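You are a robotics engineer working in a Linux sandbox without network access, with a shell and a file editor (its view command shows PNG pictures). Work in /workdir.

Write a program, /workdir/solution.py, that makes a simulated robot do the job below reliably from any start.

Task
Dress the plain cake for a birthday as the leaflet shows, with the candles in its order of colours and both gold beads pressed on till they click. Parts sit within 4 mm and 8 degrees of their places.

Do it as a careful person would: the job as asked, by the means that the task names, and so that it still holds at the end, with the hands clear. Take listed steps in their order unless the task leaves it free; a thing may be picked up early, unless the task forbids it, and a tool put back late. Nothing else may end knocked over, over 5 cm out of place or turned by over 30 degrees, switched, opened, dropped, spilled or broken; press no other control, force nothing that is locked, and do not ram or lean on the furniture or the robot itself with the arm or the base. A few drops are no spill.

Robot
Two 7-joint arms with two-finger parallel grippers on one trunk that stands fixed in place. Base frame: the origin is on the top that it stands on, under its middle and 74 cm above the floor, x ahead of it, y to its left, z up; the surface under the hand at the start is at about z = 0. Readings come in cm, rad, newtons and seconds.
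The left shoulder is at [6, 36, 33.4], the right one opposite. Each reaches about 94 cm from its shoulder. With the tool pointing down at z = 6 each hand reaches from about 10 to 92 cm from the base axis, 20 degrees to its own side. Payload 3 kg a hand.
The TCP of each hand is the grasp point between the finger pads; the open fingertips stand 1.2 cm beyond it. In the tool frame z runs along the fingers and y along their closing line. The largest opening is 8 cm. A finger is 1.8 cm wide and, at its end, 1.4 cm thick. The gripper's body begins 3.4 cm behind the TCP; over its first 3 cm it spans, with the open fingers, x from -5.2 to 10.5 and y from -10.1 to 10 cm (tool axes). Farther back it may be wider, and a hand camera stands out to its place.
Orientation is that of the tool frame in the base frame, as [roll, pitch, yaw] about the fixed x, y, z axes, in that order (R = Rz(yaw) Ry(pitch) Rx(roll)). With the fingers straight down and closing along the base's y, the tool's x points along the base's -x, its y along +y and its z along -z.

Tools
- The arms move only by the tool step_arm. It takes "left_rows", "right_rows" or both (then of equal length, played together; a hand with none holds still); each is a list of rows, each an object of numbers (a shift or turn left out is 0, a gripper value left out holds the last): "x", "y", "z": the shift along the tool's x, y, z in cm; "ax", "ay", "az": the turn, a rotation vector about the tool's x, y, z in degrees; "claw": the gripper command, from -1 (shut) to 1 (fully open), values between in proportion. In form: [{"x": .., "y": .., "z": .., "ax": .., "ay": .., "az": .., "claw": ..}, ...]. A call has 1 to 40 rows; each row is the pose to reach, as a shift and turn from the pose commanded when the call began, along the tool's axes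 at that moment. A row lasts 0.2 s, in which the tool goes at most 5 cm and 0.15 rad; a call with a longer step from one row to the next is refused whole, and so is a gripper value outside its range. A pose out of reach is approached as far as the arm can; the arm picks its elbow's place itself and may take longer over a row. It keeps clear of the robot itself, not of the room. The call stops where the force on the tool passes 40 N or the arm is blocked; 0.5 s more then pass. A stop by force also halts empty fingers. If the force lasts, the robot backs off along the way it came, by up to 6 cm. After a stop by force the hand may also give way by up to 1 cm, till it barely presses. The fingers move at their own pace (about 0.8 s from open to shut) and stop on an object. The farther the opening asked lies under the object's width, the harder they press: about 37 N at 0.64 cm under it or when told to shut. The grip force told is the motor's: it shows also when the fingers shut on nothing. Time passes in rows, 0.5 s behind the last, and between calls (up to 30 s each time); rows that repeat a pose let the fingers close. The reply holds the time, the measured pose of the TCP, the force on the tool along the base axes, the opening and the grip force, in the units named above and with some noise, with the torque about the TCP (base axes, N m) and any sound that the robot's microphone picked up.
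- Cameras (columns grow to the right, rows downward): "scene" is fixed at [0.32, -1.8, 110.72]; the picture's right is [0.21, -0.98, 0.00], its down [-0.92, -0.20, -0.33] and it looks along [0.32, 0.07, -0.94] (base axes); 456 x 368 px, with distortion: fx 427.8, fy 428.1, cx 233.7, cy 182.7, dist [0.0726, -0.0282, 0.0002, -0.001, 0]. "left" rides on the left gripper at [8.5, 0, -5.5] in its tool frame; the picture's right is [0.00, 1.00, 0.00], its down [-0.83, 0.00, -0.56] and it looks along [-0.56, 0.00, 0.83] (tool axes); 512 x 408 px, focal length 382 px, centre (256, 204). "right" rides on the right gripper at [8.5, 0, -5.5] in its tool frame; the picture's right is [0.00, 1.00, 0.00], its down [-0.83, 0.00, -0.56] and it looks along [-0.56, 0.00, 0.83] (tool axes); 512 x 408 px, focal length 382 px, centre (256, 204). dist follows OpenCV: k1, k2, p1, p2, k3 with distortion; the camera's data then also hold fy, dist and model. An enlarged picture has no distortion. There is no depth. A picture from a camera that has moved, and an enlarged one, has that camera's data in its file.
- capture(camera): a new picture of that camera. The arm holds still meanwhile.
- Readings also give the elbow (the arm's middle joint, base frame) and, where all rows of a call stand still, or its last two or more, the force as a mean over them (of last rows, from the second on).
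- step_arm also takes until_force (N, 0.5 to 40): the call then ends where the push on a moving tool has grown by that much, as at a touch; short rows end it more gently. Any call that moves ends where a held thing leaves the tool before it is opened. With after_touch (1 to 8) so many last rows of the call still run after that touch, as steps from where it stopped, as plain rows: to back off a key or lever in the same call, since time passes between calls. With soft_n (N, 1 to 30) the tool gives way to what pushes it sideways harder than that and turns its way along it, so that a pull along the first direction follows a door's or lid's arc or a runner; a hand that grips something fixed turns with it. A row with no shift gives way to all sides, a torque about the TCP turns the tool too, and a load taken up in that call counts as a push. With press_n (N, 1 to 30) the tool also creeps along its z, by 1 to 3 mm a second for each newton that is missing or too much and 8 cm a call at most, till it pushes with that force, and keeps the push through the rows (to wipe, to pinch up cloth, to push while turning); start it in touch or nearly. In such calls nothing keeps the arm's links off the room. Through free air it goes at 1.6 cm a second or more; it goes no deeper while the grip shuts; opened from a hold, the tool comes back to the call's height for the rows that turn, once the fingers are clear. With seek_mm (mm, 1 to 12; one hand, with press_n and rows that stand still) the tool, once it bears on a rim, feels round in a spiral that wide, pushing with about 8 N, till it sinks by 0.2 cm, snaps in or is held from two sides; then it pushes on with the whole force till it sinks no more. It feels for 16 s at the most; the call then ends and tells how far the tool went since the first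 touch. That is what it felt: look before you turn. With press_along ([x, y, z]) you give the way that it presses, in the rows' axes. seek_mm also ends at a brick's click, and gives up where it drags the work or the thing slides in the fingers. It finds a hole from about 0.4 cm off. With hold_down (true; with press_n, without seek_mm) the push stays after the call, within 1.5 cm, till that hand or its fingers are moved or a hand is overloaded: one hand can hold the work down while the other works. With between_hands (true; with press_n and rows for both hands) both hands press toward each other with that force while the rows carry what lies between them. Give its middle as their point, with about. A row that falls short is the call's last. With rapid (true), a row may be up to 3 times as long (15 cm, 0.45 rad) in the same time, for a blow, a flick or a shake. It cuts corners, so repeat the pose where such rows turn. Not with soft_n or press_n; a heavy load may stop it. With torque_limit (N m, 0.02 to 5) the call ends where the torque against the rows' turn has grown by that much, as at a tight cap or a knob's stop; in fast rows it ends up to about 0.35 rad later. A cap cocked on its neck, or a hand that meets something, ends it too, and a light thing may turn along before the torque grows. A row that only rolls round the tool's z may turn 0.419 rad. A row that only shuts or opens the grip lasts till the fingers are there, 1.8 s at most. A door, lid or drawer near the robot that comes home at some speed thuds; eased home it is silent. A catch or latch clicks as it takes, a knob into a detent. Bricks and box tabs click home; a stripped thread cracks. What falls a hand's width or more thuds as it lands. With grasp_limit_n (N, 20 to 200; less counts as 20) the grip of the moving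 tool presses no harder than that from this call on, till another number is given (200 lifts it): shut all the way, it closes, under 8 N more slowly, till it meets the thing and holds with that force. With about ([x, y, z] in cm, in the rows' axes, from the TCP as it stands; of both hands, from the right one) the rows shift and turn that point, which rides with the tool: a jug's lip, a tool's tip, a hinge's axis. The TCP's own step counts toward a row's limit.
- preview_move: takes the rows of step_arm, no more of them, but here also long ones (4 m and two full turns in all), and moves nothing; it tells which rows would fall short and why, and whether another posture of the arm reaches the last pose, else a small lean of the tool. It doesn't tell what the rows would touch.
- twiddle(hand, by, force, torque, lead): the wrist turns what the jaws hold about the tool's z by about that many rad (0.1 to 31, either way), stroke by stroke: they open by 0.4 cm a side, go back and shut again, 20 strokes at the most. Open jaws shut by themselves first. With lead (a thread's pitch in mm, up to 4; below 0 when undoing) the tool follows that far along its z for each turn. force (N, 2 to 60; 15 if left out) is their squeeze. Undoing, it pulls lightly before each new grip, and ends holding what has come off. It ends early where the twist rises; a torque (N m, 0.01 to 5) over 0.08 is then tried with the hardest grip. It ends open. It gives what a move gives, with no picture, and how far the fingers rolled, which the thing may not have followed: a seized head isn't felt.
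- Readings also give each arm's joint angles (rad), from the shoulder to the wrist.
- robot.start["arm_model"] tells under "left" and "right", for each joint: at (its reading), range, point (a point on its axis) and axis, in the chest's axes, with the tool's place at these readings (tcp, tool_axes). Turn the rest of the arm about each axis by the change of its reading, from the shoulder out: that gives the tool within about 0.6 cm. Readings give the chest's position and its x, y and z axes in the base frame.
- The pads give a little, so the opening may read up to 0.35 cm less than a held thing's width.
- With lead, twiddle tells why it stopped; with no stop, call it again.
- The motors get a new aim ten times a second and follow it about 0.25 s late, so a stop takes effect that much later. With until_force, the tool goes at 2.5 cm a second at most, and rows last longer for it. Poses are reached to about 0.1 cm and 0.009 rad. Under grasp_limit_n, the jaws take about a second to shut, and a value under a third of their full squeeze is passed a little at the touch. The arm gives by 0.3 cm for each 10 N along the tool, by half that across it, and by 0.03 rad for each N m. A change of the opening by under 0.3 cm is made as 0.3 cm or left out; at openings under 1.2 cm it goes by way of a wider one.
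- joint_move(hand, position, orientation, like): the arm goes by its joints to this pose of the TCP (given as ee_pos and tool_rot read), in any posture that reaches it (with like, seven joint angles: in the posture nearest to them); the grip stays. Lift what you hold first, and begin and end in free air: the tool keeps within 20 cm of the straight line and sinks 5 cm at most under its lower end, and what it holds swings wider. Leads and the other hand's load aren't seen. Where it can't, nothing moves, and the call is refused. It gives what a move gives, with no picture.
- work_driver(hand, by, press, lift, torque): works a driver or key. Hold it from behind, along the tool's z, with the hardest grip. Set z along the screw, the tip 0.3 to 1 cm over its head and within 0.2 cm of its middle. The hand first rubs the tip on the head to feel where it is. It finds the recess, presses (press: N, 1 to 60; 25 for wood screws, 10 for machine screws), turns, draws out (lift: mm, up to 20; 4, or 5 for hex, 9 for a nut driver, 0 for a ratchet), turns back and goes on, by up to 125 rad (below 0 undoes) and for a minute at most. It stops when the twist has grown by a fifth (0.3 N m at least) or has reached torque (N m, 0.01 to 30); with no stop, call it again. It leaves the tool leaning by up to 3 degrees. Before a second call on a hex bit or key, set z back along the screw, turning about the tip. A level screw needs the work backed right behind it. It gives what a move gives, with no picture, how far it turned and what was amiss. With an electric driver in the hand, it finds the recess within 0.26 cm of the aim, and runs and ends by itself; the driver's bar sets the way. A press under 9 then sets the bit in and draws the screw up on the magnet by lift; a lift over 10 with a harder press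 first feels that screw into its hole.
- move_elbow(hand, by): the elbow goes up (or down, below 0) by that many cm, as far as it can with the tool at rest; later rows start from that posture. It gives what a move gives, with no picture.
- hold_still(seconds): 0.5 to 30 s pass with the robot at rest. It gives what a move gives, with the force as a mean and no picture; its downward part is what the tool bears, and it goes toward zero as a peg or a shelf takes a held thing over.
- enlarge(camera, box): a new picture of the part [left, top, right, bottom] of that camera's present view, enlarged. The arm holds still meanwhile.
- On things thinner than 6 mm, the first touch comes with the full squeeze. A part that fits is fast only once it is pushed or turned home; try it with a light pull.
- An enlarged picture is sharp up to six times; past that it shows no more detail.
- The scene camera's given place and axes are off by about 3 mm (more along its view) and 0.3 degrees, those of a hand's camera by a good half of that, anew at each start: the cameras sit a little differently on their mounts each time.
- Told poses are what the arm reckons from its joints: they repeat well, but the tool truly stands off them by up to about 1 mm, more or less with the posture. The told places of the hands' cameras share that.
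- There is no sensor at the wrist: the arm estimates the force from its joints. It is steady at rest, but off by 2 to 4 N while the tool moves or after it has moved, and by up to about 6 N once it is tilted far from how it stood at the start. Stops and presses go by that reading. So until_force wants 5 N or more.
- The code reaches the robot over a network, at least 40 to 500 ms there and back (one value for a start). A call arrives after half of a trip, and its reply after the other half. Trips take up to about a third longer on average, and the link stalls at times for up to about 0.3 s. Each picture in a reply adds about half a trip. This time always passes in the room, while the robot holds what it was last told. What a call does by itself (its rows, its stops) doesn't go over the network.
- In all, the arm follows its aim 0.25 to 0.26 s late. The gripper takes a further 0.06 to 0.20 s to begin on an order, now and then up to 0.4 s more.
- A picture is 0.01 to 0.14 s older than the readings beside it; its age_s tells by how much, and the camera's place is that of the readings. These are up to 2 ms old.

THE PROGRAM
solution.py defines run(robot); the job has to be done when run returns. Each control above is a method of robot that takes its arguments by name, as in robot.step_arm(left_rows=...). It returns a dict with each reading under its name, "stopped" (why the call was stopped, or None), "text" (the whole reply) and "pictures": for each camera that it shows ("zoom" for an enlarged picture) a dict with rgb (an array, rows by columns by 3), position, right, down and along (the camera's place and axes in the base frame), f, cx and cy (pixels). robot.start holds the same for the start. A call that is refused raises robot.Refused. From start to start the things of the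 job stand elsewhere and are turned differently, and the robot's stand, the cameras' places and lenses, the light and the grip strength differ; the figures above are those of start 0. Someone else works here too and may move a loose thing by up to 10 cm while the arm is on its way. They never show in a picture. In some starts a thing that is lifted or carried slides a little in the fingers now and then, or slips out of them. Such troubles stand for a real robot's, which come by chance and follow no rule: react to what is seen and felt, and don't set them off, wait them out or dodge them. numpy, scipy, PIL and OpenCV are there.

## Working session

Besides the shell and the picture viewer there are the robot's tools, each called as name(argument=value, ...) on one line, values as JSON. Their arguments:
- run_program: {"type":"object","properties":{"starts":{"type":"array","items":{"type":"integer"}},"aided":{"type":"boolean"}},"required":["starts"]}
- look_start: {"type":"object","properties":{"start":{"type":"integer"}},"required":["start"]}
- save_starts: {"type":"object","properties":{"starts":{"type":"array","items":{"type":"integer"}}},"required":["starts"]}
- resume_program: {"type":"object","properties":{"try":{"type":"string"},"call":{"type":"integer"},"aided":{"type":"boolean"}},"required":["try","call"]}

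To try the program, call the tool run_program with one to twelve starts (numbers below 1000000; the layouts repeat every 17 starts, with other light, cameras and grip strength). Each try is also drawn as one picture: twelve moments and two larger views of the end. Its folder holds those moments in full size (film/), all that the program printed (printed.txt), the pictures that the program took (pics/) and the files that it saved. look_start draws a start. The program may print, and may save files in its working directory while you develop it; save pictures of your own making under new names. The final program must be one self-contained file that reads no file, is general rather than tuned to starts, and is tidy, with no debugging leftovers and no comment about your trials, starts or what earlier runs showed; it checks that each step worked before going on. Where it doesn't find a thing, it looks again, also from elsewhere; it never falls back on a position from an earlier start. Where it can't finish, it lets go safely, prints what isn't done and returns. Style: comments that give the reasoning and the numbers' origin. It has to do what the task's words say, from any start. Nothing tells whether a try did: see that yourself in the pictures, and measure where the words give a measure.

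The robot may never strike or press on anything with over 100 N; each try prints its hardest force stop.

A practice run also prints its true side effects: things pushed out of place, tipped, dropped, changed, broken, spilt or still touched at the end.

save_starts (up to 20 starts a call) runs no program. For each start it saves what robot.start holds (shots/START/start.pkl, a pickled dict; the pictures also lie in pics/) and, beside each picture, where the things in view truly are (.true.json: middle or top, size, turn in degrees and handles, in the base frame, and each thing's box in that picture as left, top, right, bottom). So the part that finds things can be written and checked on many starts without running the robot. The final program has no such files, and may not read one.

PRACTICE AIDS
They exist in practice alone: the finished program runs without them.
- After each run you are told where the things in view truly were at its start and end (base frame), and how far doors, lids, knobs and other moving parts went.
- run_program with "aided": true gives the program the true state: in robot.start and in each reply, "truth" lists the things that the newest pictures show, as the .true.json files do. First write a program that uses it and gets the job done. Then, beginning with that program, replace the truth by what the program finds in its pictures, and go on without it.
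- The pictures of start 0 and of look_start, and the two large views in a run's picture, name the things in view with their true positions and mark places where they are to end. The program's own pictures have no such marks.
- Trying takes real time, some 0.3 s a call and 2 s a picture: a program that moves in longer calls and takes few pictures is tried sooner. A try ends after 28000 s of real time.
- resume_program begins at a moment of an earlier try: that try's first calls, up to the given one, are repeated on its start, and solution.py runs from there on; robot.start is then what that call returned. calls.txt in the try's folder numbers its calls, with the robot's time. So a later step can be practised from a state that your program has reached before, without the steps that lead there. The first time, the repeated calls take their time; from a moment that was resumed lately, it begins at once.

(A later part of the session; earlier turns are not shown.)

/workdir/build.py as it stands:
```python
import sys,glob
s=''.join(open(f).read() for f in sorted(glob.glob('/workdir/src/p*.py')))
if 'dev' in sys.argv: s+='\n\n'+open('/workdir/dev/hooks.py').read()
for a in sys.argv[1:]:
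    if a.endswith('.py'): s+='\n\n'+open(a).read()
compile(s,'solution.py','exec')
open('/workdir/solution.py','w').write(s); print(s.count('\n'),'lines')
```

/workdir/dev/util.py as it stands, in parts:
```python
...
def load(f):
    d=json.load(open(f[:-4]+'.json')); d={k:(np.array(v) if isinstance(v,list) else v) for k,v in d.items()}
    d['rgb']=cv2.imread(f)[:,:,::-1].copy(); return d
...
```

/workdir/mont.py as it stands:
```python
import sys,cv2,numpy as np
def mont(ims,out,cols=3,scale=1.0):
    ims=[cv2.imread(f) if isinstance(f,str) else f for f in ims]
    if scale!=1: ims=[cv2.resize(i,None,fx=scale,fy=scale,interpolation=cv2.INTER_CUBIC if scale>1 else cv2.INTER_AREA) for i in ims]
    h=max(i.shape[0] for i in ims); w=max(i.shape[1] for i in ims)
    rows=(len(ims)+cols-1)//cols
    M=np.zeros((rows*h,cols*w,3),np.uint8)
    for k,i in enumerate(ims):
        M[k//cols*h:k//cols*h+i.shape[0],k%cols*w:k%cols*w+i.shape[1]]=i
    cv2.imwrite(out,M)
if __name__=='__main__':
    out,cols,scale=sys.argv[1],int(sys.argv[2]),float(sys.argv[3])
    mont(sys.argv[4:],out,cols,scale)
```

View /tmp/m.png

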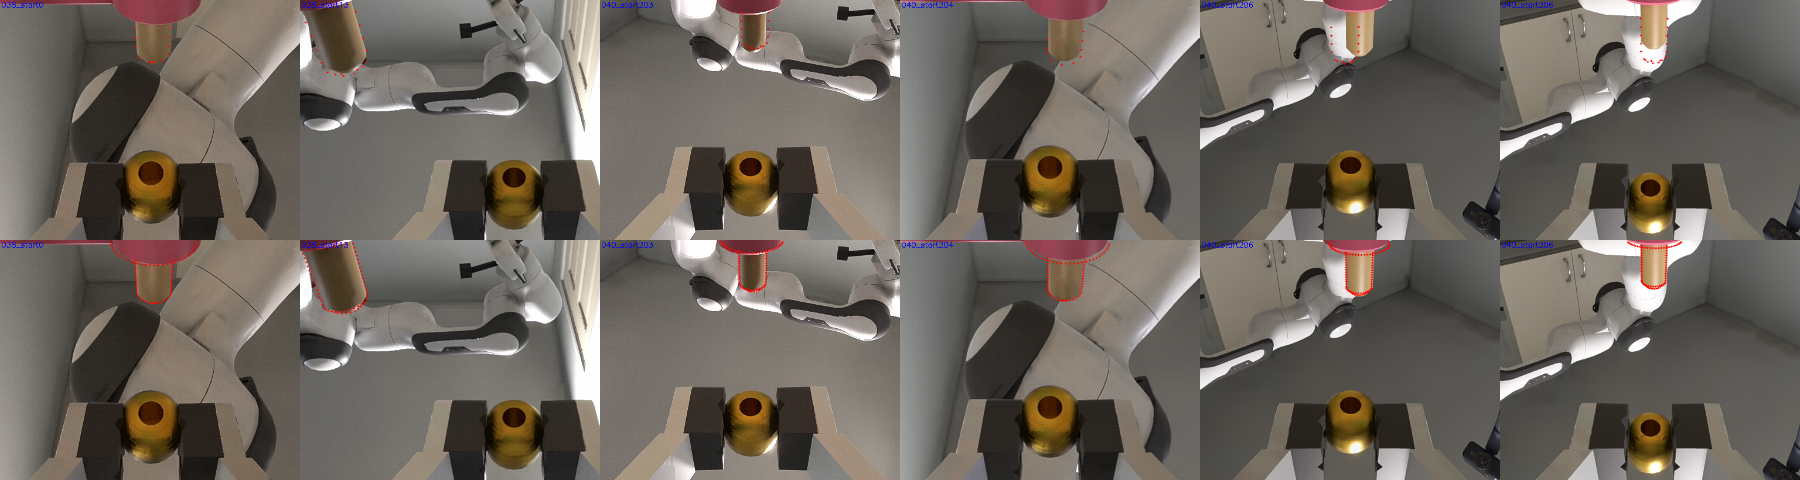

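```bash
cd /workdir && python3 build.py && python3 -m pyflakes solution.py 2>&1 | head; awk 'length>120' solution.py | head; python3 v/t41.py 2>&1 | tail -12; python3 build.py dev && cp -r src v/src041
```

```text
2581 lines
python3.13: No module named pyflakes
   anyhow (array([38.936,  1.598, 18.313]), 20) 0.0
   lay anyhow (array([ 30.044, -45.   ,   5.599]), 45) 0.2
  places [[25.0, -45.0, 0.0], [49.0, -45.0, 0.0], [19.0, 18.0, 0.0], [19.0, -6.0, 0.0], [37.0, -45.0, 0.0]]
   placing None 0.0
   hand None 0.3
   lay afresh None 0.0
   anyhow (array([38.997,  1.582, 21.323]), 20) 0.0
   lay anyhow (array([ 31.696, -41.111,   6.933]), 48) 0.1
032_start16 bead right
   lay None 0.0
   lay afresh (array([ 19.  , -15.  ,   1.57]), 0) 0.2
   lay anyhow (array([ 19.  , -15.  ,   1.57]), 0) 0.2
2657 lines
```

run_program(starts=[212,213,214,215,216,217,218,219,220,221,222,224])

```text
start 212: the program ran to its end; ended at 1187 s after 759 calls; force stops 0; side effects: none; picture: runs/041_start212/film.png
truly, at the start (base frame, cm): iced plain cake middle [35.0, -0.5, 3.8], turned -87.0 degrees; candle holder middle [44.5, 37.7, 2.7], turned -85.0 degrees; red candle middle [38.5, 22.1, 4.4], turned -90.0 degrees; candle holder middle [45.2, 32.3, 2.7], turned -33.0 degrees; yellow candle middle [38.5, 35.3, 4.4], turned -90.0 degrees; candle holder middle [33.1, 32.1, 1.9], turned -107.0 degrees; candle holder middle [24.2, 33.8, 2.7], turned 135.0 degrees; blue candle middle [38.5, 26.5, 4.4], turned -90.0 degrees; candle holder middle [21.6, 17.3, 1.9], turned 46.0 degrees; purple candle middle [38.5, 30.9, 4.4], turned -90.0 degrees; banner pole middle [43.2, -26.6, 8.4], turned -90.0 degrees; banner pole middle [43.2, -36.6, 8.4], turned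 -90.0 degrees; birthday banner middle [28.1, -31.1, 2.3], turned 144.0 degrees; birthday cake leaflet middle [62.0, -1.7, 13.3], turned -91.0 degrees; banner board middle [36.2, -31.6, 1.6], turned -90.0 degrees; candle board middle [34.5, 26.5, 1.6], turned -90.0 degrees
truly, at the end (base frame, cm): iced plain cake middle [34.9, -0.5, 3.8], turned -87.0 degrees; candle holder middle [33.5, -6.5, 7.3], turned 163.0 degrees; red candle middle [32.8, 5.4, 11.4], turned 120.0 degrees; candle holder middle [32.8, 5.4, 7.3], turned 153.0 degrees; yellow candle middle [29.7, 2.9, 11.4], turned 82.0 degrees; candle holder middle [29.7, 2.9, 7.3], turned 136.0 degrees; green candle middle [28.6, -0.8, 11.4], turned -27.0 degrees; candle holder middle [30.2, -4.5, 7.3], turned -13.0 degrees; blue candle middle [30.2, -4.5, 11.4], turned -33.0 degrees; candle holder middle [28.6, -0.8, 7.3], turned -78.0 degrees; purple candle middle [33.5, -6.5, 11.4], turned 98.0 degrees; banner pole middle [38.1, 5.8, 12.7], turned -101.0 degrees; banner pole middle [38.9, -6.3, 12.7], turned -64.0 degrees; birthday banner middle [38.4, -0.3, 17.5], turned 93.0 degrees; pole bead middle [38.1, 5.8, 20.2], turned -110.0 degrees; pole bead middle [38.9, -6.3, 20.2], turned 79.0 degrees
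banner: the banner is no longer where it was
banner: the banner is no longer where it was
The cake is dressed.

start 213: the program ran to its end; ended at 1440 s after 765 calls; force stops 0; side effects: none; picture: runs/041_start213/film.png
truly, at the start (base frame, cm): iced plain cake middle [26.1, 4.0, 3.8], turned 91.0 degrees; candle holder middle [30.1, 47.4, 1.9], turned -173.0 degrees; red candle middle [33.5, 27.1, 4.4], turned -90.0 degrees; candle holder middle [28.6, 30.6, 2.7], turned -41.0 degrees; yellow candle middle [33.5, 40.3, 4.4], turned -90.0 degrees; candle holder middle [29.7, 41.7, 2.7], turned 133.0 degrees; green candle middle [33.5, 22.7, 4.4], turned -90.0 degrees; candle holder middle [26.1, 19.0, 1.4], turned -160.0 degrees; blue candle middle [33.5, 31.5, 4.4], turned -90.0 degrees; candle holder middle [43.9, 19.0, 1.9], turned -169.0 degrees; purple candle middle [33.5, 35.9, 4.4], turned -90.0 degrees; banner pole middle [40.1, -22.2, 8.4], turned -95.0 degrees; banner pole middle [39.3, -32.2, 8.4], turned -95.0 degrees; birthday banner middle [32.9, -36.6, 2.3], turned 80.0 degrees; birthday cake leaflet middle [57.7, -0.7, 13.3], turned -90.0 degrees; candle board middle [29.5, 31.5, 1.6], turned -90.0 degrees
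truly, at the end (base frame, cm): iced plain cake middle [26.3, 4.0, 3.8], turned 91.0 degrees; candle holder middle [28.2, -2.0, 7.3], turned -118.0 degrees; red candle middle [28.2, -2.0, 11.4], turned -84.0 degrees; candle holder middle [31.3, 0.3, 7.3], turned -61.0 degrees; yellow candle middle [31.3, 0.3, 11.4], turned 162.0 degrees; candle holder middle [31.2, 7.8, 7.3], turned 165.0 degrees; green candle middle [32.6, 4.1, 11.4], turned -44.0 degrees; candle holder middle [27.9, 9.9, 7.3], turned 170.0 degrees; blue candle middle [31.2, 7.8, 11.4], turned -44.0 degrees; candle holder middle [32.5, 4.1, 7.3], turned 79.0 degrees; purple candle middle [27.9, 9.9, 11.4], turned -70.0 degrees; banner pole middle [22.8, -2.1, 12.7], turned -20.0 degrees; banner pole middle [22.6, 9.9, 12.7], turned -56.0 degrees; birthday banner middle [22.7, 3.9, 17.5], turned -89.0 degrees; pole bead middle [22.8, -2.1, 20.2], turned 106.0 degrees; pole bead middle [22.6, 9.9, 20.2], turned -7.0 degrees
banner: it did not go in
banner: it did not go in
banner: it did not go in
holder 3: there is no way to take the holder
holder 3: its place is not where it was
The cake is dressed.

start 214: the program ran to its end; ended at 1235 s after 788 calls; force stops 0; side effects: none; picture: runs/041_start214/film.png
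truly, at the start (base frame, cm): iced plain cake middle [32.2, -2.7, 3.8], turned -87.0 degrees; candle holder middle [40.3, 31.4, 2.7], turned -103.0 degrees; candle holder middle [27.7, 28.0, 1.9], turned -33.0 degrees; yellow candle middle [33.5, 35.3, 4.4], turned -90.0 degrees; candle holder middle [29.1, 32.6, 2.7], turned 9.0 degrees; candle holder middle [30.3, 24.7, 2.7], turned 176.0 degrees; candle holder middle [20.8, 20.5, 2.7], turned -124.0 degrees; banner pole middle [38.1, -28.6, 8.4], turned -98.0 degrees; banner pole middle [36.8, -38.5, 8.4], turned -98.0 degrees; birthday banner middle [19.6, -42.5, 2.3], turned 44.0 degrees; birthday cake leaflet middle [57.3, -1.9, 13.3], turned -91.0 degrees; banner board middle [30.5, -32.7, 1.6], turned -98.0 degrees; candle board middle [29.5, 26.5, 1.6], turned -90.0 degrees
truly, at the end (base frame, cm): iced plain cake middle [32.0, -2.8, 3.8], turned -87.0 degrees; candle holder middle [29.9, 3.1, 7.3], turned 64.0 degrees; red candle middle [30.0, 3.1, 11.4], turned 111.0 degrees; candle holder middle [30.6, -8.9, 7.3], turned 160.0 degrees; yellow candle middle [26.8, 0.6, 11.4], turned -135.0 degrees; candle holder middle [27.2, -6.8, 7.3], turned 178.0 degrees; green candle middle [25.9, -3.1, 11.4], turned 174.0 degrees; candle holder middle [26.9, 0.6, 7.3], turned 135.0 degrees; blue candle middle [27.2, -6.8, 11.4], turned 147.0 degrees; candle holder middle [25.9, -3.1, 7.3], turned -118.0 degrees; purple candle middle [30.7, -8.9, 11.4], turned 162.0 degrees; banner pole middle [35.3, 3.4, 12.7], turned -101.0 degrees; banner pole middle [36.0, -8.6, 12.7], turned -51.0 degrees; birthday banner middle [35.6, -2.6, 17.5], turned -87.0 degrees; pole bead middle [35.3, 3.4, 20.2], turned -131.0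 degrees; pole bead middle [36.0, -8.6, 20.2], turned -72.0 degrees
banner: there is no way to take the banner
bead on the left pole: the bead has moved
bead on the left pole: the bead is no longer where it was
holder 4: there is no way to take the holder
The cake is dressed.

start 215: the program ran to its end; ended at 1229 s after 704 calls; force stops 0; side effects: none; picture: runs/041_start215/film.png
truly, at the start (base frame, cm): iced plain cake middle [30.5, 3.5, 3.8], turned -90.0 degrees; candle holder middle [28.4, 41.8, 1.9], turned 73.0 degrees; red candle middle [33.5, 27.1, 4.4], turned -90.0 degrees; candle holder middle [38.8, 30.7, 2.7], turned -96.0 degrees; yellow candle middle [33.5, 40.3, 4.4], turned -90.0 degrees; candle holder middle [39.0, 45.0, 1.9], turned 2.0 degrees; green candle middle [33.5, 22.7, 4.4], turned -90.0 degrees; candle holder middle [21.6, 19.5, 2.7], turned 25.0 degrees; blue candle middle [33.5, 31.5, 4.4], turned -90.0 degrees; candle holder middle [29.2, 28.8, 2.7], turned 25.0 degrees; purple candle middle [33.5, 35.9, 4.4], turned -90.0 degrees; banner pole middle [36.5, -19.5, 8.4], turned -90.0 degrees; banner pole middle [36.5, -29.5, 8.4], turned -90.0 degrees; birthday banner middle [27.9, -16.1, 2.3], turned -120.0 degrees; pole bead middle [20.6, -17.0, 1.7], turned -54.0 degrees; pole bead middle [42.7, -9.1, 0.9], turned 101.0 degrees
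truly, at the end (base frame, cm): iced plain cake middle [30.3, 3.5, 3.8], turned -90.0 degrees; candle holder middle [28.6, 9.4, 7.3], turned -101.0 degrees; red candle middle [28.5, 9.4, 11.4], turned 115.0 degrees; candle holder middle [25.4, -0.2, 7.3], turned 138.0 degrees; yellow candle middle [25.3, 7.3, 11.4], turned 98.0 degrees; candle holder middle [28.5, -2.5, 7.3], turned -90.0 degrees; green candle middle [24.0, 3.5, 11.4], turned 173.0 degrees; candle holder middle [24.1, 3.5, 7.3], turned 126.0 degrees; blue candle middle [25.4, -0.2, 11.4], turned 105.0 degrees; candle holder middle [25.3, 7.3, 7.3], turned -172.0 degrees; purple candle middle [28.5, -2.5, 11.4], turned 146.0 degrees; banner pole middle [33.9, 9.5, 12.7], turned -121.0 degrees; banner pole middle [33.9, -2.5, 12.7], turned -96.0 degrees; birthday banner middle [33.9, 3.5, 17.5], turned -90.0 degrees; pole bead middle [33.9, 9.5, 20.2], turned -3.0 degrees; pole bead middle [33.9, -2.5, 20.2], turned 121.0 degrees
bead on the left pole: there is no way to take the bead
The cake is dressed.

start 216: the program ran to its end; ended at 1320 s after 710 calls; force stops 0; side effects: none; picture: runs/041_start216/film.png
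truly, at the start (base frame, cm): iced plain cake middle [36.2, -0.2, 3.8], turned -87.0 degrees; candle holder middle [28.9, 39.9, 1.9], turned 141.0 degrees; candle holder middle [32.0, 36.1, 1.9], turned 36.0 degrees; yellow candle middle [38.2, 36.6, 4.4], turned -84.0 degrees; candle holder middle [34.4, 39.7, 2.7], turned 124.0 degrees; candle holder middle [25.0, 31.0, 2.7], turned -9.0 degrees; blue candle middle [39.1, 27.9, 4.4], turned -84.0 degrees; candle holder middle [33.2, 24.0, 1.9], turned 7.0 degrees; purple candle middle [38.6, 32.3, 4.4], turned -84.0 degrees; banner pole middle [43.6, -24.4, 8.4], turned -91.0 degrees; banner pole middle [43.4, -34.4, 8.4], turned -91.0 degrees; birthday banner middle [37.0, -36.8, 2.3], turned 103.0 degrees; birthday cake leaflet middle [61.7, -1.8, 13.3], turned -87.0 degrees; banner board middle [36.5, -29.3, 1.6], turned -91.0 degrees; candle board middle [35.1, 27.5, 1.6], turned -84.0 degrees; checked tea towel middle [35.7, 52.4, 2.2], its own corners [[27.4, 59.6, 0.5], [27.4, 46.3, 0.5], [43.0, 45.6, 4.0], [40.0, 59.6, 0.6]], 21% lying open
truly, at the end (base frame, cm): iced plain cake middle [36.1, -0.3, 3.8], turned -87.0 degrees; candle holder middle [34.0, 5.6, 7.3], turned 40.0 degrees; red candle middle [34.0, 5.5, 11.4], turned 114.0 degrees; candle holder middle [34.7, -6.4, 7.3], turned -165.0 degrees; yellow candle middle [31.0, 3.1, 11.4], turned 78.0 degrees; candle holder middle [30.9, 3.1, 7.3], turned -32.0 degrees; green candle middle [29.8, -0.6, 11.4], turned -22.0 degrees; candle holder middle [29.8, -0.6, 7.3], turned 165.0 degrees; blue candle middle [31.3, -4.4, 11.4], turned -44.0 degrees; candle holder middle [31.3, -4.3, 7.3], turned 131.0 degrees; purple candle middle [34.7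, -6.4, 11.4], turned 67.0 degrees; banner pole middle [39.4, 5.8, 12.7], turned -133.0 degrees; banner pole middle [40.0, -6.2, 12.7], turned -79.0 degrees; birthday banner middle [39.7, -0.2, 17.5], turned 93.0 degrees; pole bead middle [39.4, 5.8, 20.2], turned -50.0 degrees; pole bead middle [40.0, -6.2, 20.2], turned -172.0 degrees
bead on the right pole: the bead is not to be seen in the hand
holder 3: there is no way to take the holder
holder 2: there is no way to take the holder
The cake is dressed.

start 217: the program ran to its end; ended at 1215 s after 633 calls; force stops 0; side effects: none; picture: runs/041_start217/film.png
truly, at the start (base frame, cm): iced plain cake middle [35.7, -0.8, 3.8], turned -90.0 degrees; candle holder middle [40.0, 41.9, 1.9], turned -177.0 degrees; red candle middle [38.9, 21.8, 4.4], turned -87.0 degrees; candle holder middle [45.8, 33.5, 2.7], turned -71.0 degrees; yellow candle middle [38.2, 35.0, 4.4], turned -87.0 degrees; candle holder middle [42.7, 27.8, 2.7], turned -177.0 degrees; green candle middle [39.2, 17.4, 4.4], turned -87.0 degrees; candle holder middle [43.5, 20.3, 2.7], turned -31.0 degrees; blue candle middle [38.7, 26.2, 4.4], turned -87.0 degrees; candle holder middle [33.0, 23.0, 2.7], turned -140.0 degrees; purple candle middle [38.5, 30.6, 4.4], turned -87.0 degrees; banner pole middle [43.1, -26.0, 8.4], turned -102.0 degrees; banner pole middle [41.1, -35.8, 8.4], turned -102.0 degrees; birthday banner middle [36.8, -30.2, 2.3], turned -90.0 degrees; pole bead middle [22.3, -20.3, 0.9], turned 68.0 degrees; pole bead middle [26.2, -37.9, 1.7], turned 76.0 degrees
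truly, at the end (base frame, cm): iced plain cake middle [35.5, -0.7, 3.8], turned -90.0 degrees; candle holder middle [33.8, -6.6, 7.3], turned -85.0 degrees; red candle middle [33.8, 5.2, 11.4], turned 103.0 degrees; candle holder middle [33.8, 5.2, 7.3], turned 72.0 degrees; yellow candle middle [30.6, 3.0, 11.4], turned 78.0 degrees; candle holder middle [30.5, -4.4, 7.3], turned 24.0 degrees; green candle middle [29.3, -0.7, 11.4], turned -16.0 degrees; candle holder middle [30.6, 3.0, 7.3], turned -54.0 degrees; blue candle middle [30.5, -4.4, 11.4], turned -37.0 degrees; candle holder middle [29.3, -0.7, 7.3], turned 33.0 degrees; purple candle middle [33.8, -6.6, 11.4], turned 72.0 degrees; banner pole middle [39.2, 5.3, 12.7], turned -126.0 degrees; banner pole middle [39.2, -6.8, 12.7], turned -153.0 degrees; birthday banner middle [39.1, -0.7, 17.5], turned -90.0 degrees; pole bead middle [39.2, 5.3, 20.2], turned -46.0 degrees; pole bead middle [39.2, -6.8, 20.2], turned 120.0 degrees
The cake is dressed.

start 218: the program ran to its end; ended at 1104 s after 711 calls; force stops 0; side effects: none; picture: runs/041_start218/film.png
truly, at the start (base frame, cm): iced plain cake middle [27.3, -0.6, 3.8], turned -84.0 degrees; candle holder middle [42.3, 37.2, 2.7], turned -178.0 degrees; red candle middle [38.5, 22.1, 4.4], turned -90.0 degrees; candle holder middle [26.8, 41.3, 1.9], turned 53.0 degrees; yellow candle middle [38.5, 35.3, 4.4], turned -90.0 degrees; candle holder middle [45.1, 28.8, 2.7], turned -102.0 degrees; green candle middle [38.5, 17.7, 4.4], turned -90.0 degrees; candle holder middle [24.5, 15.0, 2.7], turned -83.0 degrees; blue candle middle [38.5, 26.5, 4.4], turned -90.0 degrees; candle holder middle [23.5, 34.4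, 2.7], turned -58.0 degrees; purple candle middle [38.5, 30.9, 4.4], turned -90.0 degrees; banner pole middle [42.4, -24.5, 8.4], turned -92.0 degrees; banner pole middle [42.2, -34.5, 8.4], turned -92.0 degrees; birthday banner middle [36.9, -40.6, 2.3], turned 88.0 degrees; pole bead middle [15.9, -18.5, 0.9], turned 70.0 degrees; pole bead middle [25.2, -29.5, 1.7], turned 29.0 degrees
truly, at the end (base frame, cm): iced plain cake middle [27.1, -0.7, 3.8], turned -84.0 degrees; candle holder middle [24.8, 5.1, 7.3], turned 3.0 degrees; red candle middle [24.8, 5.2, 11.4], turned 120.0 degrees; candle holder middle [22.6, -4.9, 7.3], turned -129.0 degrees; yellow candle middle [21.9, 2.5, 11.4], turned 80.0 degrees; candle holder middle [26.0, -6.7, 7.3], turned -38.0 degrees; green candle middle [20.9, -1.3, 11.4], turned -33.0 degrees; candle holder middle [20.9, -1.3, 7.3], turned -144.0 degrees; blue candle middle [22.6, -4.9, 11.4], turned -22.0 degrees; candle holder middle [21.9, 2.6, 7.3], turned 103.0 degrees; purple candle middle [26.0, -6.7, 11.4], turned 63.0 degrees; banner pole middle [30.1, 5.7, 12.7], turned -95.0 degrees; banner pole middle [31.3, -6.3, 12.7], turned -32.0 degrees; birthday banner middle [30.7, -0.3, 17.5], turned -84.0 degrees; pole bead middle [30.1, 5.7, 20.2], turned -12.0 degrees; pole bead middle [31.3, -6.3, 20.2], turned 7.0 degrees
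bead on the right pole: the bead has moved
holder 4: the holder has moved
holder 5: the holder is no longer where it was
holder 5: there is no way to take the holder
The cake is dressed.

start 219: the program ran to its end; ended at 1502 s after 752 calls; force stops 0; side effects: none; picture: runs/041_start219/film.png
truly, at the start (base frame, cm): iced plain cake middle [35.5, 8.5, 3.8], turned -90.0 degrees; candle holder middle [43.1, 42.9, 2.7], turned 60.0 degrees; red candle middle [38.5, 32.1, 4.4], turned -90.0 degrees; candle holder middle [33.1, 53.8, 1.1], turned 93.0 degrees; yellow candle middle [38.5, 45.3, 4.4], turned -90.0 degrees; candle holder middle [33.2, 41.9, 1.9], turned -91.0 degrees; green candle middle [38.5, 27.7, 4.4], turned -90.0 degrees; candle holder middle [26.8, 23.5, 1.9], turned 168.0 degrees; blue candle middle [38.5, 36.5, 4.4], turned -90.0 degrees; candle holder middle [43.5, 28.6, 2.7], turned -2.0 degrees; purple candle middle [38.5, 40.9, 4.4], turned -90.0 degrees; banner pole middle [41.5, -14.5, 8.4], turned -90.0 degrees; banner pole middle [41.5, -24.5, 8.4], turned -90.0 degrees; birthday banner middle [31.9, -14.3, 2.3], turned 98.0 degrees; pole bead middle [17.3, -7.4, 0.8], turned 94.0 degrees; pole bead middle [31.4, -29.6, 1.7], turned 29.0 degrees
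truly, at the end (base frame, cm): iced plain cake middle [35.3, 8.5, 3.8], turned -90.0 degrees; candle holder middle [33.6, 14.4, 7.3], turned 170.0 degrees; red candle middle [33.7, 14.4, 11.4], turned 140.0 degrees; candle holder middle [33.7, 2.5, 7.3], turned -152.0 degrees; yellow candle middle [30.4, 12.2, 11.4], turned -119.0 degrees; candle holder middle [30.4, 4.8, 7.3], turned 120.0 degrees; green candle middle [29.1, 8.5, 11.4], turned -46.0 degrees; candle holder middle [29.1, 8.5, 7.3], turned -95.0 degrees; blue candle middle [30.4, 4.8, 11.4], turned -48.0 degrees; candle holder middle [30.4, 12.1, 7.3], turned 3.0 degrees; purple candle middle [33.7, 2.5, 11.4], turned 97.0 degrees; banner pole middle [39.0, 14.5, 12.7], turned -43.0 degrees; banner pole middle [39.0, 2.4, 12.7], turned -93.0 degrees; birthday banner middle [39.0, 8.5, 17.5], turned -90.0 degrees; pole bead middle [39.0, 14.5, 20.2], turned 95.0 degrees; pole bead middle [39.0, 2.4, 20.2], turned -100.0 degrees
bead on the left pole: the left hand has lost hold
bead on the left pole: the bead slipped out of the hand
holder 5: there is no way to take the holder
holder 5: the holder has moved
holder 5: the holder is no longer where it was
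The cake is dressed.

start 220: the program ran to its end; ended at 1195 s after 661 calls; force stops 0; side effects: none; picture: runs/041_start220/film.png
truly, at the start (base frame, cm): iced plain cake middle [36.0, 7.8, 3.8], turned -95.0 degrees; candle holder middle [33.0, 43.3, 2.7], turned -95.0 degrees; red candle middle [38.5, 32.1, 4.4], turned -90.0 degrees; candle holder middle [34.4, 51.4, 1.9], turned -71.0 degrees; yellow candle middle [38.5, 45.3, 4.4], turned -90.0 degrees; candle holder middle [42.9, 37.0, 2.7], turned -138.0 degrees; green candle middle [38.5, 27.7, 4.4], turned -90.0 degrees; candle holder middle [46.1, 23.7, 1.9], turned -54.0 degrees; blue candle middle [38.5, 36.5, 4.4], turned -90.0 degrees; candle holder middle [42.0, 33.3, 1.9], turned 60.0 degrees; purple candle middle [38.5, 40.9, 4.4], turned -90.0 degrees; banner pole middle [41.9, -20.0, 8.4], turned -97.0 degrees; banner pole middle [40.8, -29.9, 8.4], turned -97.0 degrees; birthday banner middle [27.6, -25.0, 2.3], turned 156.0 degrees; pole bead middle [21.2, -11.3, 0.9], turned -161.0 degrees; pole bead middle [23.0, -30.3, 1.7], turned -39.0 degrees
truly, at the end (base frame, cm): iced plain cake middle [35.8, 7.8, 3.8], turned -95.0 degrees; candle holder middle [34.7, 13.9, 7.3], turned 87.0 degrees; red candle middle [34.7, 13.9, 11.4], turned 107.0 degrees; candle holder middle [33.7, 2.0, 7.3], turned 101.0 degrees; yellow candle middle [31.2, 12.0, 11.4], turned -120.0 degrees; candle holder middle [30.6, 4.6, 7.3], turned 97.0 degrees; green candle middle [29.6, 8.3, 11.4], turned -70.0 degrees; candle holder middle [29.6, 8.3, 7.3], turned -75.0 degrees; blue candle middle [30.6, 4.6, 11.4], turned -58.0 degrees; candle holder middle [31.2, 12.0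, 7.3], turned 11.0 degrees; purple candle middle [33.7, 2.0, 11.4], turned 40.0 degrees; banner pole middle [40.0, 13.5, 12.7], turned 160.0 degrees; banner pole middle [39.0, 1.5, 12.7], turned -78.0 degrees; birthday banner middle [39.4, 7.5, 17.5], turned -95.0 degrees; pole bead middle [40.0, 13.5, 20.2], turned -120.0 degrees; pole bead middle [39.0, 1.5, 20.2], turned -82.0 degrees
bead on the right pole: its place is not where it was
green candle: the left hand needs a new plan
The cake is dressed.

start 221: the program ran to its end; ended at 1163 s after 726 calls; force stops 0; side effects: none; picture: runs/041_start221/film.png
truly, at the start (base frame, cm): iced plain cake middle [33.9, 4.0, 3.8], turned -179.0 degrees; candle holder middle [42.9, 35.8, 1.9], turned -160.0 degrees; red candle middle [38.5, 27.1, 4.4], turned -90.0 degrees; candle holder middle [45.7, 39.6, 2.7], turned -58.0 degrees; yellow candle middle [38.5, 40.3, 4.4], turned -90.0 degrees; candle holder middle [29.3, 48.9, 1.9], turned -16.0 degrees; green candle middle [38.5, 22.7, 4.4], turned -90.0 degrees; candle holder middle [32.0, 24.9, 1.9], turned 96.0 degrees; blue candle middle [38.5, 31.5, 4.4], turned -90.0 degrees; candle holder middle [46.3, 23.3, 2.7], turned -150.0 degrees; purple candle middle [38.5, 35.9, 4.4], turned -90.0 degrees; banner pole middle [43.3, -19.6, 8.4], turned -83.0 degrees; banner pole middle [44.5, -29.6, 8.4], turned -83.0 degrees; birthday banner middle [31.2, -35.1, 2.3], turned 15.0 degrees; pole bead middle [20.5, -20.1, 0.9], turned 62.0 degrees; pole bead middle [46.7, -39.5, 0.9], turned 79.0 degrees
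truly, at the end (base frame, cm): iced plain cake middle [33.9, 4.1, 3.8], turned -179.0 degrees; candle holder middle [27.9, 5.8, 7.3], turned 147.0 degrees; red candle middle [39.8, 5.9, 11.4], turned 2.0 degrees; candle holder middle [30.1, 9.1, 7.3], turned -170.0 degrees; yellow candle middle [37.6, 9.1, 11.4], turned -86.0 degrees; candle holder middle [39.8, 5.9, 7.3], turned 124.0 degrees; green candle middle [33.9, 10.4, 11.4], turned -108.0 degrees; candle holder middle [33.9, 10.4, 7.3], turned 24.0 degrees; blue candle middle [30.1, 9.1, 11.4], turned -130.0 degrees; candle holder middle [37.6, 9.1, 7.3], turned -97.0 degrees; purple candle middle [27.9, 5.8, 11.4], turned -47.0 degrees; banner pole middle [40.0, 0.6, 12.7], turned -78.0 degrees; banner pole middle [27.9, 0.4, 12.7], turned -51.0 degrees; birthday banner middle [34.0, 0.5, 17.5], turned -179.0 degrees; pole bead middle [40.0, 0.6, 20.2], turned -179.0 degrees; pole bead middle [27.9, 0.4, 20.2], turned -45.0 degrees
holder 4: there is no way to take the holder
The cake is dressed.

start 222: the program ran to its end; ended at 1139 s after 768 calls; force stops 0; side effects: none; picture: runs/041_start222/film.png
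truly, at the start (base frame, cm): iced plain cake middle [37.4, -10.2, 3.8], turned -90.0 degrees; candle holder middle [45.0, 19.7, 1.9], turned 161.0 degrees; red candle middle [38.5, 12.1, 4.4], turned -90.0 degrees; candle holder middle [43.3, 15.6, 1.9], turned 86.0 degrees; yellow candle middle [38.5, 25.3, 4.4], turned -90.0 degrees; candle holder middle [32.8, 32.5, 1.9], turned -162.0 degrees; green candle middle [38.5, 7.7, 4.4], turned -90.0 degrees; candle holder middle [44.6, 5.0, 2.7], turned -25.0 degrees; blue candle middle [38.5, 16.5, 4.4], turned -90.0 degrees; candle holder middle [23.8, 28.3, 1.9], turned 77.0 degrees; purple candle middle [38.5, 20.9, 4.4], turned -90.0 degrees; banner pole middle [42.6, -34.7, 8.4], turned -85.0 degrees; banner pole middle [43.4, -44.7, 8.4], turned -85.0 degrees; birthday banner middle [38.5, -43.6, 2.3], turned 81.0 degrees; pole bead middle [20.7, -34.8, 0.9], turned 128.0 degrees; pole bead middle [42.6, -27.7, 1.7], turned 139.0 degrees
truly, at the end (base frame, cm): iced plain cake middle [37.2, -10.3, 3.8], turned -90.0 degrees; candle holder middle [35.4, -16.2, 7.3], turned 82.0 degrees; red candle middle [35.6, -4.3, 11.4], turned 88.0 degrees; candle holder middle [32.3, -6.5, 7.3], turned 138.0 degrees; yellow candle middle [32.3, -6.5, 11.4], turned 1.0 degrees; candle holder middle [35.5, -4.3, 7.3], turned 62.0 degrees; green candle middle [31.0, -10.2, 11.4], turned -13.0 degrees; candle holder middle [31.0, -10.2, 7.3], turned -52.0 degrees; blue candle middle [32.2, -13.9, 11.4], turned -49.0 degrees; candle holder middle [32.2, -13.9, 7.3], turned 4.0 degrees; purple candle middle [35.4, -16.2, 11.4], turned 66.0 degrees; banner pole middle [40.8, -4.3, 12.7], turned -135.0 degrees; banner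 pole middle [40.8, -16.3, 12.7], turned -42.0 degrees; birthday banner middle [40.8, -10.3, 17.5], turned 90.0 degrees; pole bead middle [40.8, -16.3, 20.2], turned -159.0 degrees; pole bead middle [40.8, -4.3, 20.2], turned 126.0 degrees
holder 2: it is not seen to sit right
holder 4: there is no way to take the holder
The cake is dressed.

start 224: the program ran to its end; ended at 1090 s after 723 calls; force stops 0; side effects: none; picture: runs/041_start224/film.png
truly, at the start (base frame, cm): iced plain cake middle [35.5, 8.5, 3.8], turned -90.0 degrees; candle holder middle [44.8, 36.8, 2.7], turned -28.0 degrees; red candle middle [41.1, 32.4, 4.4], turned -90.0 degrees; candle holder middle [46.3, 41.9, 2.7], turned 109.0 degrees; yellow candle middle [41.1, 45.6, 4.4], turned -90.0 degrees; candle holder middle [37.9, 43.6, 2.7], turned -80.0 degrees; green candle middle [41.1, 28.0, 4.4], turned -90.0 degrees; candle holder middle [24.4, 32.0, 1.9], turned 81.0 degrees; blue candle middle [41.1, 36.8, 4.4], turned -90.0 degrees; candle holder middle [20.0, 23.6, 1.9], turned 66.0 degrees; purple candle middle [41.1, 41.2, 4.4], turned -90.0 degrees; banner pole middle [41.5, -15.6, 8.4], turned -93.0 degrees; banner pole middle [41.0, -25.5, 8.4], turned -93.0 degrees; birthday banner middle [30.4, -20.7, 2.3], turned 25.0 degrees; pole bead middle [21.9, -6.0, 0.9], turned 118.0 degrees; pole bead middle [35.1, -32.2, 1.7], turned 100.0 degrees
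truly, at the end (base frame, cm): iced plain cake middle [35.4, 8.6, 3.8], turned -90.0 degrees; candle holder middle [30.4, 4.8, 7.3], turned -159.0 degrees; red candle middle [33.6, 14.5, 11.4], turned 63.0 degrees; candle holder middle [33.6, 2.6, 7.3], turned 1.0 degrees; yellow candle middle [30.4, 12.2, 11.4], turned -115.0 degrees; candle holder middle [33.6, 14.5, 7.3], turned -111.0 degrees; green candle middle [29.1, 8.6, 11.4], turned -40.0 degrees; candle holder middle [30.4, 12.2, 7.3], turned -114.0 degrees; blue candle middle [30.3, 4.8, 11.4], turned -36.0 degrees; candle holder middle [29.1, 8.6, 7.3], turned -18.0 degrees; purple candle middle [33.6, 2.6, 11.4], turned 51.0 degrees; banner pole middle [39.0, 14.6, 12.7], turned -54.0 degrees; banner pole middle [39.0, 2.5, 12.7], turned -73.0 degrees; birthday banner middle [39.0, 8.5, 17.5], turned 90.0 degrees; pole bead middle [39.0, 14.6, 20.2], turned 117.0 degrees; pole bead middle [39.0, 2.5, 20.2], turned 66.0 degrees
bead on the right pole: the right hand has lost hold
bead on the right pole: the bead slipped out of the hand
bead on the right pole: there is no way to take the bead
The cake is dressed.
```

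```bash
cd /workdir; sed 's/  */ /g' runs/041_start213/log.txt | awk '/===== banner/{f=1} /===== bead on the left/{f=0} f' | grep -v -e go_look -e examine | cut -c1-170
```

```text
 123 205 32 fill ===== banner
 123 205 32 pick banner
 123 205 32 study banner [ 32.83 -36.66 2.19] t1 s0.89 e53.8
 129 223 36 study -> [ 32.77 -36.55 2.2 ] t1 s0.67 e84.8 
 129 223 36 picking -> right [ 32.8 -36.7 3.3] p1 y-100 held [0.1 0. 2.6] a0 rise [0. 0. 3.5]
 132 230 37 follow banner True d [ 0.01 -0.12 0.03] [ 32.78 -36.67 2.23] t3 s0.80 e38.8 
 134 234 37 follow banner True d [0.01 0.02 0.02] [ 32.78 -36.65 2.25] t3 s0.64 e15.4 
 136 238 37 shut_on -> 0.24 of 0.30
 139 242 37 insert right [22.5 4. 18.9] p0 y90
 141 246 38 REFUSED joint_move it found no way there; nothing moved
 142 246 38 REFUSED joint_move it found no way there; nothing moved
 148 258 39 see_load -> True s0.68 d[-0.04 0.03 0.01] a2.2 
 151 264 40 see_load -> True s0.68 d[-0.04 0.03 0.01] a2.2 
 151 264 40 follow pole True d [ 0.06 -0.07 -0.01] [22.63 -2.09 12.79] t0 s0.81 e7.2 
 151 264 40 follow pole True d [ 0.03 -0.03 -0.02] [22.5 9.96 12.77] t0 s0.78 e10.7 
 153 269 41 see_load -> True s0.65 d[-0.04 0.03 0.02] a2.2 
 153 269 41 follow pole True d [ 0.02 0.04 -0.02] [22.65 -2.05 12.77] t0 s0.72 e5.3 
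 153 269 41 follow pole True d [ 0.03 0.04 -0.04] [22.52 9.99 12.73] t0 s0.78 e10.7 
 156 275 41 see_load -> True s0.65 d[-0.04 0.03 0.03] a2.2 
 158 277 42 see_load -> True s0.61 d[-0.04 0.03 0.04] a2.2 
 160 283 42 STOPPED step_arm stopped in row 11 (right hand): the force on the tool changed by as much as was asked; the commanded pose now lies on the row's line, as far 
 160 283 42 push_home -> (np.False_, array([0.05, 0. , 4.01]), array([ 0.4, -2.1, 4.4]))
 162 286 42 TROUBLE in insert it did not go in
 163 287 42 insert right [22.6 3.9 19. ] p2 y-90
 167 296 43 see_load -> True s0.66 d[-0.05 0.02 0.05] a2.2 
 167 296 43 follow pole True d [ 0.05 -0.03 -0. ] [22.62 -2.05 12.79] t0 s0.70 e7.7 
 167 296 43 follow pole True d [ 0.01 -0.02 -0.01] [22.48 9.96 12.78] t0 s0.71 e5.2 
 169 301 44 see_load -> True s0.66 d[-0.06 0.02 0.06] a2.2 
 169 301 44 follow pole True d [ 0.01 -0. 0.01] [22.63 -2.05 12.8 ] t0 s0.77 e9.9 
 169 301 44 follow pole True d [ 0. 0. -0.01] [22.48 9.97 12.77] t0 s0.76 e4.8 
 172 307 45 see_load -> True s0.58 d[-0.07 0.02 0.07] a2.3 
 174 310 45 see_load -> True s0.54 d[-0.07 0.02 0.09] a2.3 
 175 312 45 STOPPED step_arm stopped in row 4 (right hand): the force on the tool changed by as much as was asked; the commanded pose now lies on the row's line, as far a
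 175 312 45 push_home -> (np.False_, array([0. , 0.08, 4.49]), array([0.7, 0.9, 1.3]))
 177 315 45 TROUBLE in insert it did not go in
 178 317 45 insert right [22.6 4. 19.1] p2 y91
 182 326 46 see_load -> True s0.66 d[-0.06 0.02 0.09] a2.3 
 182 326 46 follow pole True d [ 0.08 -0.01 -0. ] [22.65 -2.03 12.79] t0 s0.78 e5.6 
 182 326 46 follow pole True d [ 0.04 -0.03 -0.02] [22.51 9.96 12.77] t0 s0.78 e10.0 
 184 331 47 see_load -> True s0.66 d[-0.06 0.02 0.09] a2.3 
 184 331 47 follow pole True d [ 0.01 0.01 -0.01] [22.66 -2.02 12.78] t0 s0.74 e5.0 
 184 331 47 follow pole True d [ 0.01 -0.01 -0.02] [22.52 9.95 12.75] t0 s0.78 e10.0 
 187 337 48 see_load -> True s0.65 d[-0.06 0.02 0.1 ] a2.3 
 189 339 49 see_load -> True s0.66 d[-0.05 0.02 0.1 ] a2.3 
 191 345 49 STOPPED step_arm stopped in row 3 (right hand): the force on the tool changed by as much as was asked; the commanded pose now lies on the row's line, as far a
 191 345 49 push_home -> (np.False_, array([0.06, 0.03, 3.63]), array([ 0.7, -0.5, 3.4]))
 193 348 49 TROUBLE in insert it did not go in
 194 350 49 lay_down right [ 49.1 -45. 2.8] p2 y30
 199 360 49 STOPPED step_arm stopped in row 4 (right hand): the force on the tool changed by as much as was asked; the commanded pose now lies on the row's line, as far a
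 202 364 49 pick banner
 202 364 49 study banner [ 49. -45.01 2.66] t0 s0.66 e14.8
 212 389 54 study -> [ 48.53 -45.29 1.67] t2 s0.64 e72.4 
 212 389 54 picking -> right [ 46.6 -46.4 3.3] p2 y31 held [-2.2 0. 3.2] a0 rise [0. 0. 3.5]
 216 397 54 follow banner True d [-0.08 -0.17 -0.04] [ 48.44 -45.46 1.63] t1 s0.81 e36.4 
 218 400 54 follow banner True d [-0.01 -0.01 0.03] [ 48.43 -45.47 1.66] t1 s0.79 e28.8 
 220 404 54 shut_on -> 0.24 of 0.30
 223 408 54 insert right [22.6 1.8 19.6] p0 y91
 228 417 55 see_load -> True s0.88 d[-0.09 0.01 -0.15] a2.6 
 228 417 55 follow pole True d [ 0.08 -0.01 -0. ] [22.65 -2.02 12.79] t0 s0.80 e6.7 
 228 417 55 follow pole True d [ 0.03 -0.04 -0.01] [22.5 9.94 12.78] t0 s0.77 e9.1 
 230 423 56 see_load -> True s0.87 d[-0.1 0.02 -0.17] a2.8 
 230 423 56 follow pole True d [ 0. -0.01 -0. ] [22.65 -2.03 12.79] t0 s0.80 e7.7 
 230 423 56 follow pole True d [ 0.01 -0.01 -0.02] [22.51 9.94 12.76] t0 s0.79 e9.9 
 233 428 57 see_load -> True s0.83 d[-0.1 0.02 -0.18] a2.9 
 235 431 57 see_load -> True s0.87 d[-0.09 0.01 -0.18] a2.9 
 237 439 57 push_home -> (np.True_, array([-0.06, 0.02, 0.39]), array([1.4, 0.5, 2.3]))
 241 445 57 follow banner True d [-0.04 0. -0. ] [22.54 3.96 17.57] t0 s0.79 e38.7 
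 241 445 57 sits -> ('banner', True, '[22.54 3.96 17.57] t0 s0.79 e38.7', array([-0.04, 0. , -0. ]), '')
```

```bash
cd /workdir && python3 - <<'EOF'
import pickle,numpy as np
rec=pickle.load(open('runs/041_start213/rec.pkl','rb'))
for n in (157,159,160,161,173,175,176,188,190,191,192,197,198,199,200,234,236,237):
    name,k,r=rec[n]
    if isinstance(r,str) or 'right_ee_pos' not in r: print(n,name); continue
    rows=k.get('right_rows',[])
    print(n,name,len(rows),k.get('until_force'),r['right_ee_pos'],r['right_wrist_force'],r['right_moment'],r['right_gripper_width'],(r['stopped'] or '')[:400])
EOF
grep -h STOPPED runs/041_*/log.txt | wc -l; for d in runs/041_*; do echo $d $(grep -c STOPPED $d/log.txt); done
```

```text
157 step_arm 2 10 [22.65, 4.02, 23.24] [0.3, 0.4, 2.2] [-0.11, 0.08, -0.11] 0.24 
159 step_arm 2 10 [22.66, 4.13, 23.32] [1.1, 0.6, 1.2] [-0.12, 0.12, -0.08] 0.24 
160 step_arm 13 6 [22.66, 4.1, 22.7] [0.4, -2.1, 4.4] [-0.09, 0.08, -0.02] 0.24 stopped in row 11 (right hand): the force on the tool changed by as much as was asked; the commanded pose now lies on the row's line, as far along as the tool got
161 step_arm 4 None [22.65, 4.1, 24.78] [0.4, 0.5, -0.7] [0.03, 0.03, -0.16] 0.24 
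173 step_arm 2 10 [22.53, 3.77, 23.34] [1.9, 0.7, 4.5] [-0.41, 0.19, -0.04] 0.24 
175 step_arm 12 6 [22.53, 3.8, 23.26] [0.7, 0.9, 1.3] [-0.08, 0.07, -0.12] 0.24 stopped in row 4 (right hand): the force on the tool changed by as much as was asked; the commanded pose now lies on the row's line, as far along as the tool got
176 step_arm 3 None [22.53, 3.78, 24.88] [1.4, -0.3, -0.1] [0.08, 0.11, -0.15] 0.24 
188 step_arm 2 10 [22.67, 3.92, 23.4] [1.2, -0.1, 0.8] [0.0, 0.02, -0.01] 0.24 
190 step_arm 13 6 [22.67, 3.95, 22.5] [0.8, -0.8, 2.3] [0.05, 0.11, 0.0] 0.24 
191 step_arm 15 8 [22.67, 3.95, 22.4] [0.7, -0.5, 3.4] [-0.13, 0.06, -0.08] 0.24 stopped in row 3 (right hand): the force on the tool changed by as much as was asked; the commanded pose now lies on the row's line, as far along as the tool got
192 step_arm 4 None [22.66, 3.88, 24.92] [1.6, 0.3, -0.6] [-0.11, 0.17, -0.09] 0.24 
197 hold_still 0 None [49.12, -44.96, 7.85] [0.4, 0.0, 1.8] [-0.12, -0.02, 0.22] 0.24 
198 step_arm 3 10 [49.08, -44.95, 4.28] [1.5, 0.3, 2.5] [-0.14, 0.21, 0.06] 0.24 
199 step_arm 9 6 [49.09, -44.98, 3.86] [1.1, -0.2, 1.6] [-0.16, 0.11, 0.09] 0.24 stopped in row 4 (right hand): the force on the tool changed by as much as was asked; the commanded pose now lies on the row's line, as far along as the tool got
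200 step_arm 2 None [49.09, -44.98, 3.86] [1.1, -0.3, 1.5] [-0.17, 0.1, 0.08] 1.03 
234 step_arm 2 10 [22.67, 1.77, 23.79] [0.7, 0.1, 1.5] [-0.12, 0.03, 0.04] 0.24 
236 step_arm 12 6 [22.69, 1.75, 22.94] [-0.6, -0.1, 1.7] [-0.04, -0.03, 0.04] 0.24 
237 step_arm 15 8 [22.55, 1.77, 19.6] [1.4, 0.5, 2.3] [0.16, 0.16, 0.15] 0.24 
6
runs/041_start212 0
runs/041_start213 4
runs/041_start214 0
runs/041_start215 0
runs/041_start216 0
runs/041_start217 0
runs/041_start218 0
runs/041_start219 1
runs/041_start220 0
runs/041_start221 0
runs/041_start222 0
runs/041_start224 1
```

```bash
cd /workdir && cat dev/cases.py | head -60; ls runs/041_start213/pics | grep png | sed -n 55,100p | tr '\n' ' '; sed -n 146,160p runs/041_start213/calls.txt
```

```text
from lib import *
import glob,types
KINDS={k.name:k for k in (POLE,BANNER,BEAD,HOLDER,CANDLE)}
def cases(pattern='*',what=None):
    for f in sorted(glob.glob('/workdir/data/C%s.pkl'%pattern)):
        for c in pickle.load(open(f,'rb')):
            c['run']=f.split('/C')[-1][:-4]
            if what is None or c['what'] in what: yield c
def case(run,what,n): return next(c for c in cases(run,[what]) if c['n']>=n)
def shape_of(k):
    if isinstance(k,int): return BOARDS[k].shape
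    if isinstance(k,str): return globals()[k].shape if k.lower() in KINDS else globals()[k]
    return Shape((0,0,-5),1,1,[Block(*b) for b in k])
def screens_of(l): return [(shape_of(k),T) for k,T in l]
def view_of(v): return View(cv2.imread(v['file'])[:,:,::-1].copy(),v['camera'],v['f'],v['middle'],screens_of(v['screens']))
def job_of(d):
    sc=Scene((0.3,-1.8,110.7)); sc.leaflet=Estimate.about(LEAFLET,d['leaflet'],.1,.01); sc.cake=Thing(Estimate.about(cake_top(),d['cake'],.05,.005),EZ); sc.tray=d['tray']
    sc.boards={BOARDS[i]:T for i,T in d['boards'].items()}; sc.barred=[b for b in d['barred'] if isinstance(b,tuple) and np.shape(b[1])==(7,)]
    job=Job.__new__(Job); job.scene=sc; job.lay_out(CANDLE_COLOURS); job.shunned=[]
    for k,c,T,r,pl,origin,crowded,failures in d['parts']:
        p=Part(KINDS[k],c,Estimate.about(KINDS[k].shape,T,.05,.01),r); p.origin,p.crowded,p.failures=origin,crowded,failures; sc.parts.append(p)
        for q in job.places:
            if q.name==pl: q.part,p.place=p,q
    return job
def nearest(truth,c): return min((t for t in truth if 'centre' in t),key=lambda t:norm(np.array(t['centre'])-c))

def holding(c):
    """job, side, part, grip (held as measured), place of an 'advance' case"""
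    job=job_of(c['scene']); side,a=next((s,a) for s,a in c['scene']['arms'].items() if a['part']); k,col,origin,crowded=a['part']
    part=Part(KINDS[k],col,Estimate.about(KINDS[k].shape,origin,.05,.01)); part.crowded=crowded
    return job,side,part,Grip(*a['grip'])._replace(held=a['held']),next(p for p in job.places if p.name==c['place'])
183_right.png 185_right.png 188_right.png 191_right.png 201_right.png 203_right.png 206_right.png 209_right.png 217_right.png 220_right.png 223_right.png 225_right.png 243_zoom.png 247_zoom.png 251_zoom.png 255_right.png 257_zoom.png 268_right.png 270_right.png 273_zoom.png 276_zoom.png 282_zoom.png 289_zoom.png 293_zoom.png 298_zoom.png 300_zoom.png 312_zoom.png 313_zoom.png 316_zoom.png 319_zoom.png 341_zoom.png 346_zoom.png 352_zoom.png 357_zoom.png 359_zoom.png 368_zoom.png 369_zoom.png 372_zoom.png 374_zoom.png 395_zoom.png 399_zoom.png 406_zoom.png 412_zoom.png 417_zoom.png 422_zoom.png 424_zoom.png 146 258.5 s capture
147 261.3 s step_arm
148 263.8 s step_arm
149 264.1 s capture
150 269.1 s step_arm
151 269.4 s capture
152 272.9 s step_arm
153 274.6 s step_arm
154 274.9 s capture
155 277.1 s step_arm
156 277.4 s capture
157 279.6 s step_arm
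158 282.6 s step_arm
159 284.2 s step_arm
160 285.7 s step_arm
```

```bash
cd /workdir && ls runs/041_start213/pics | grep png | sed -n 40,56p | tr '\n' ' '; cd runs/041_start213/pics; python3 /workdir/mont.py /tmp/m.png 3 1.1 $(ls *.png | awk -F_ '$1>=160 && $1<=190' | head -4) 268_right.png 270_right.png
```

```text
107_right.png 110_right.png 118_zoom.png 123_zoom.png 125_right.png 136_right.png 138_right.png 141_right.png 144_right.png 151_zoom.png 154_zoom.png 158_zoom.png 161_right.png 163_right.png 179_right.png 183_right.png 185_right.png 
```

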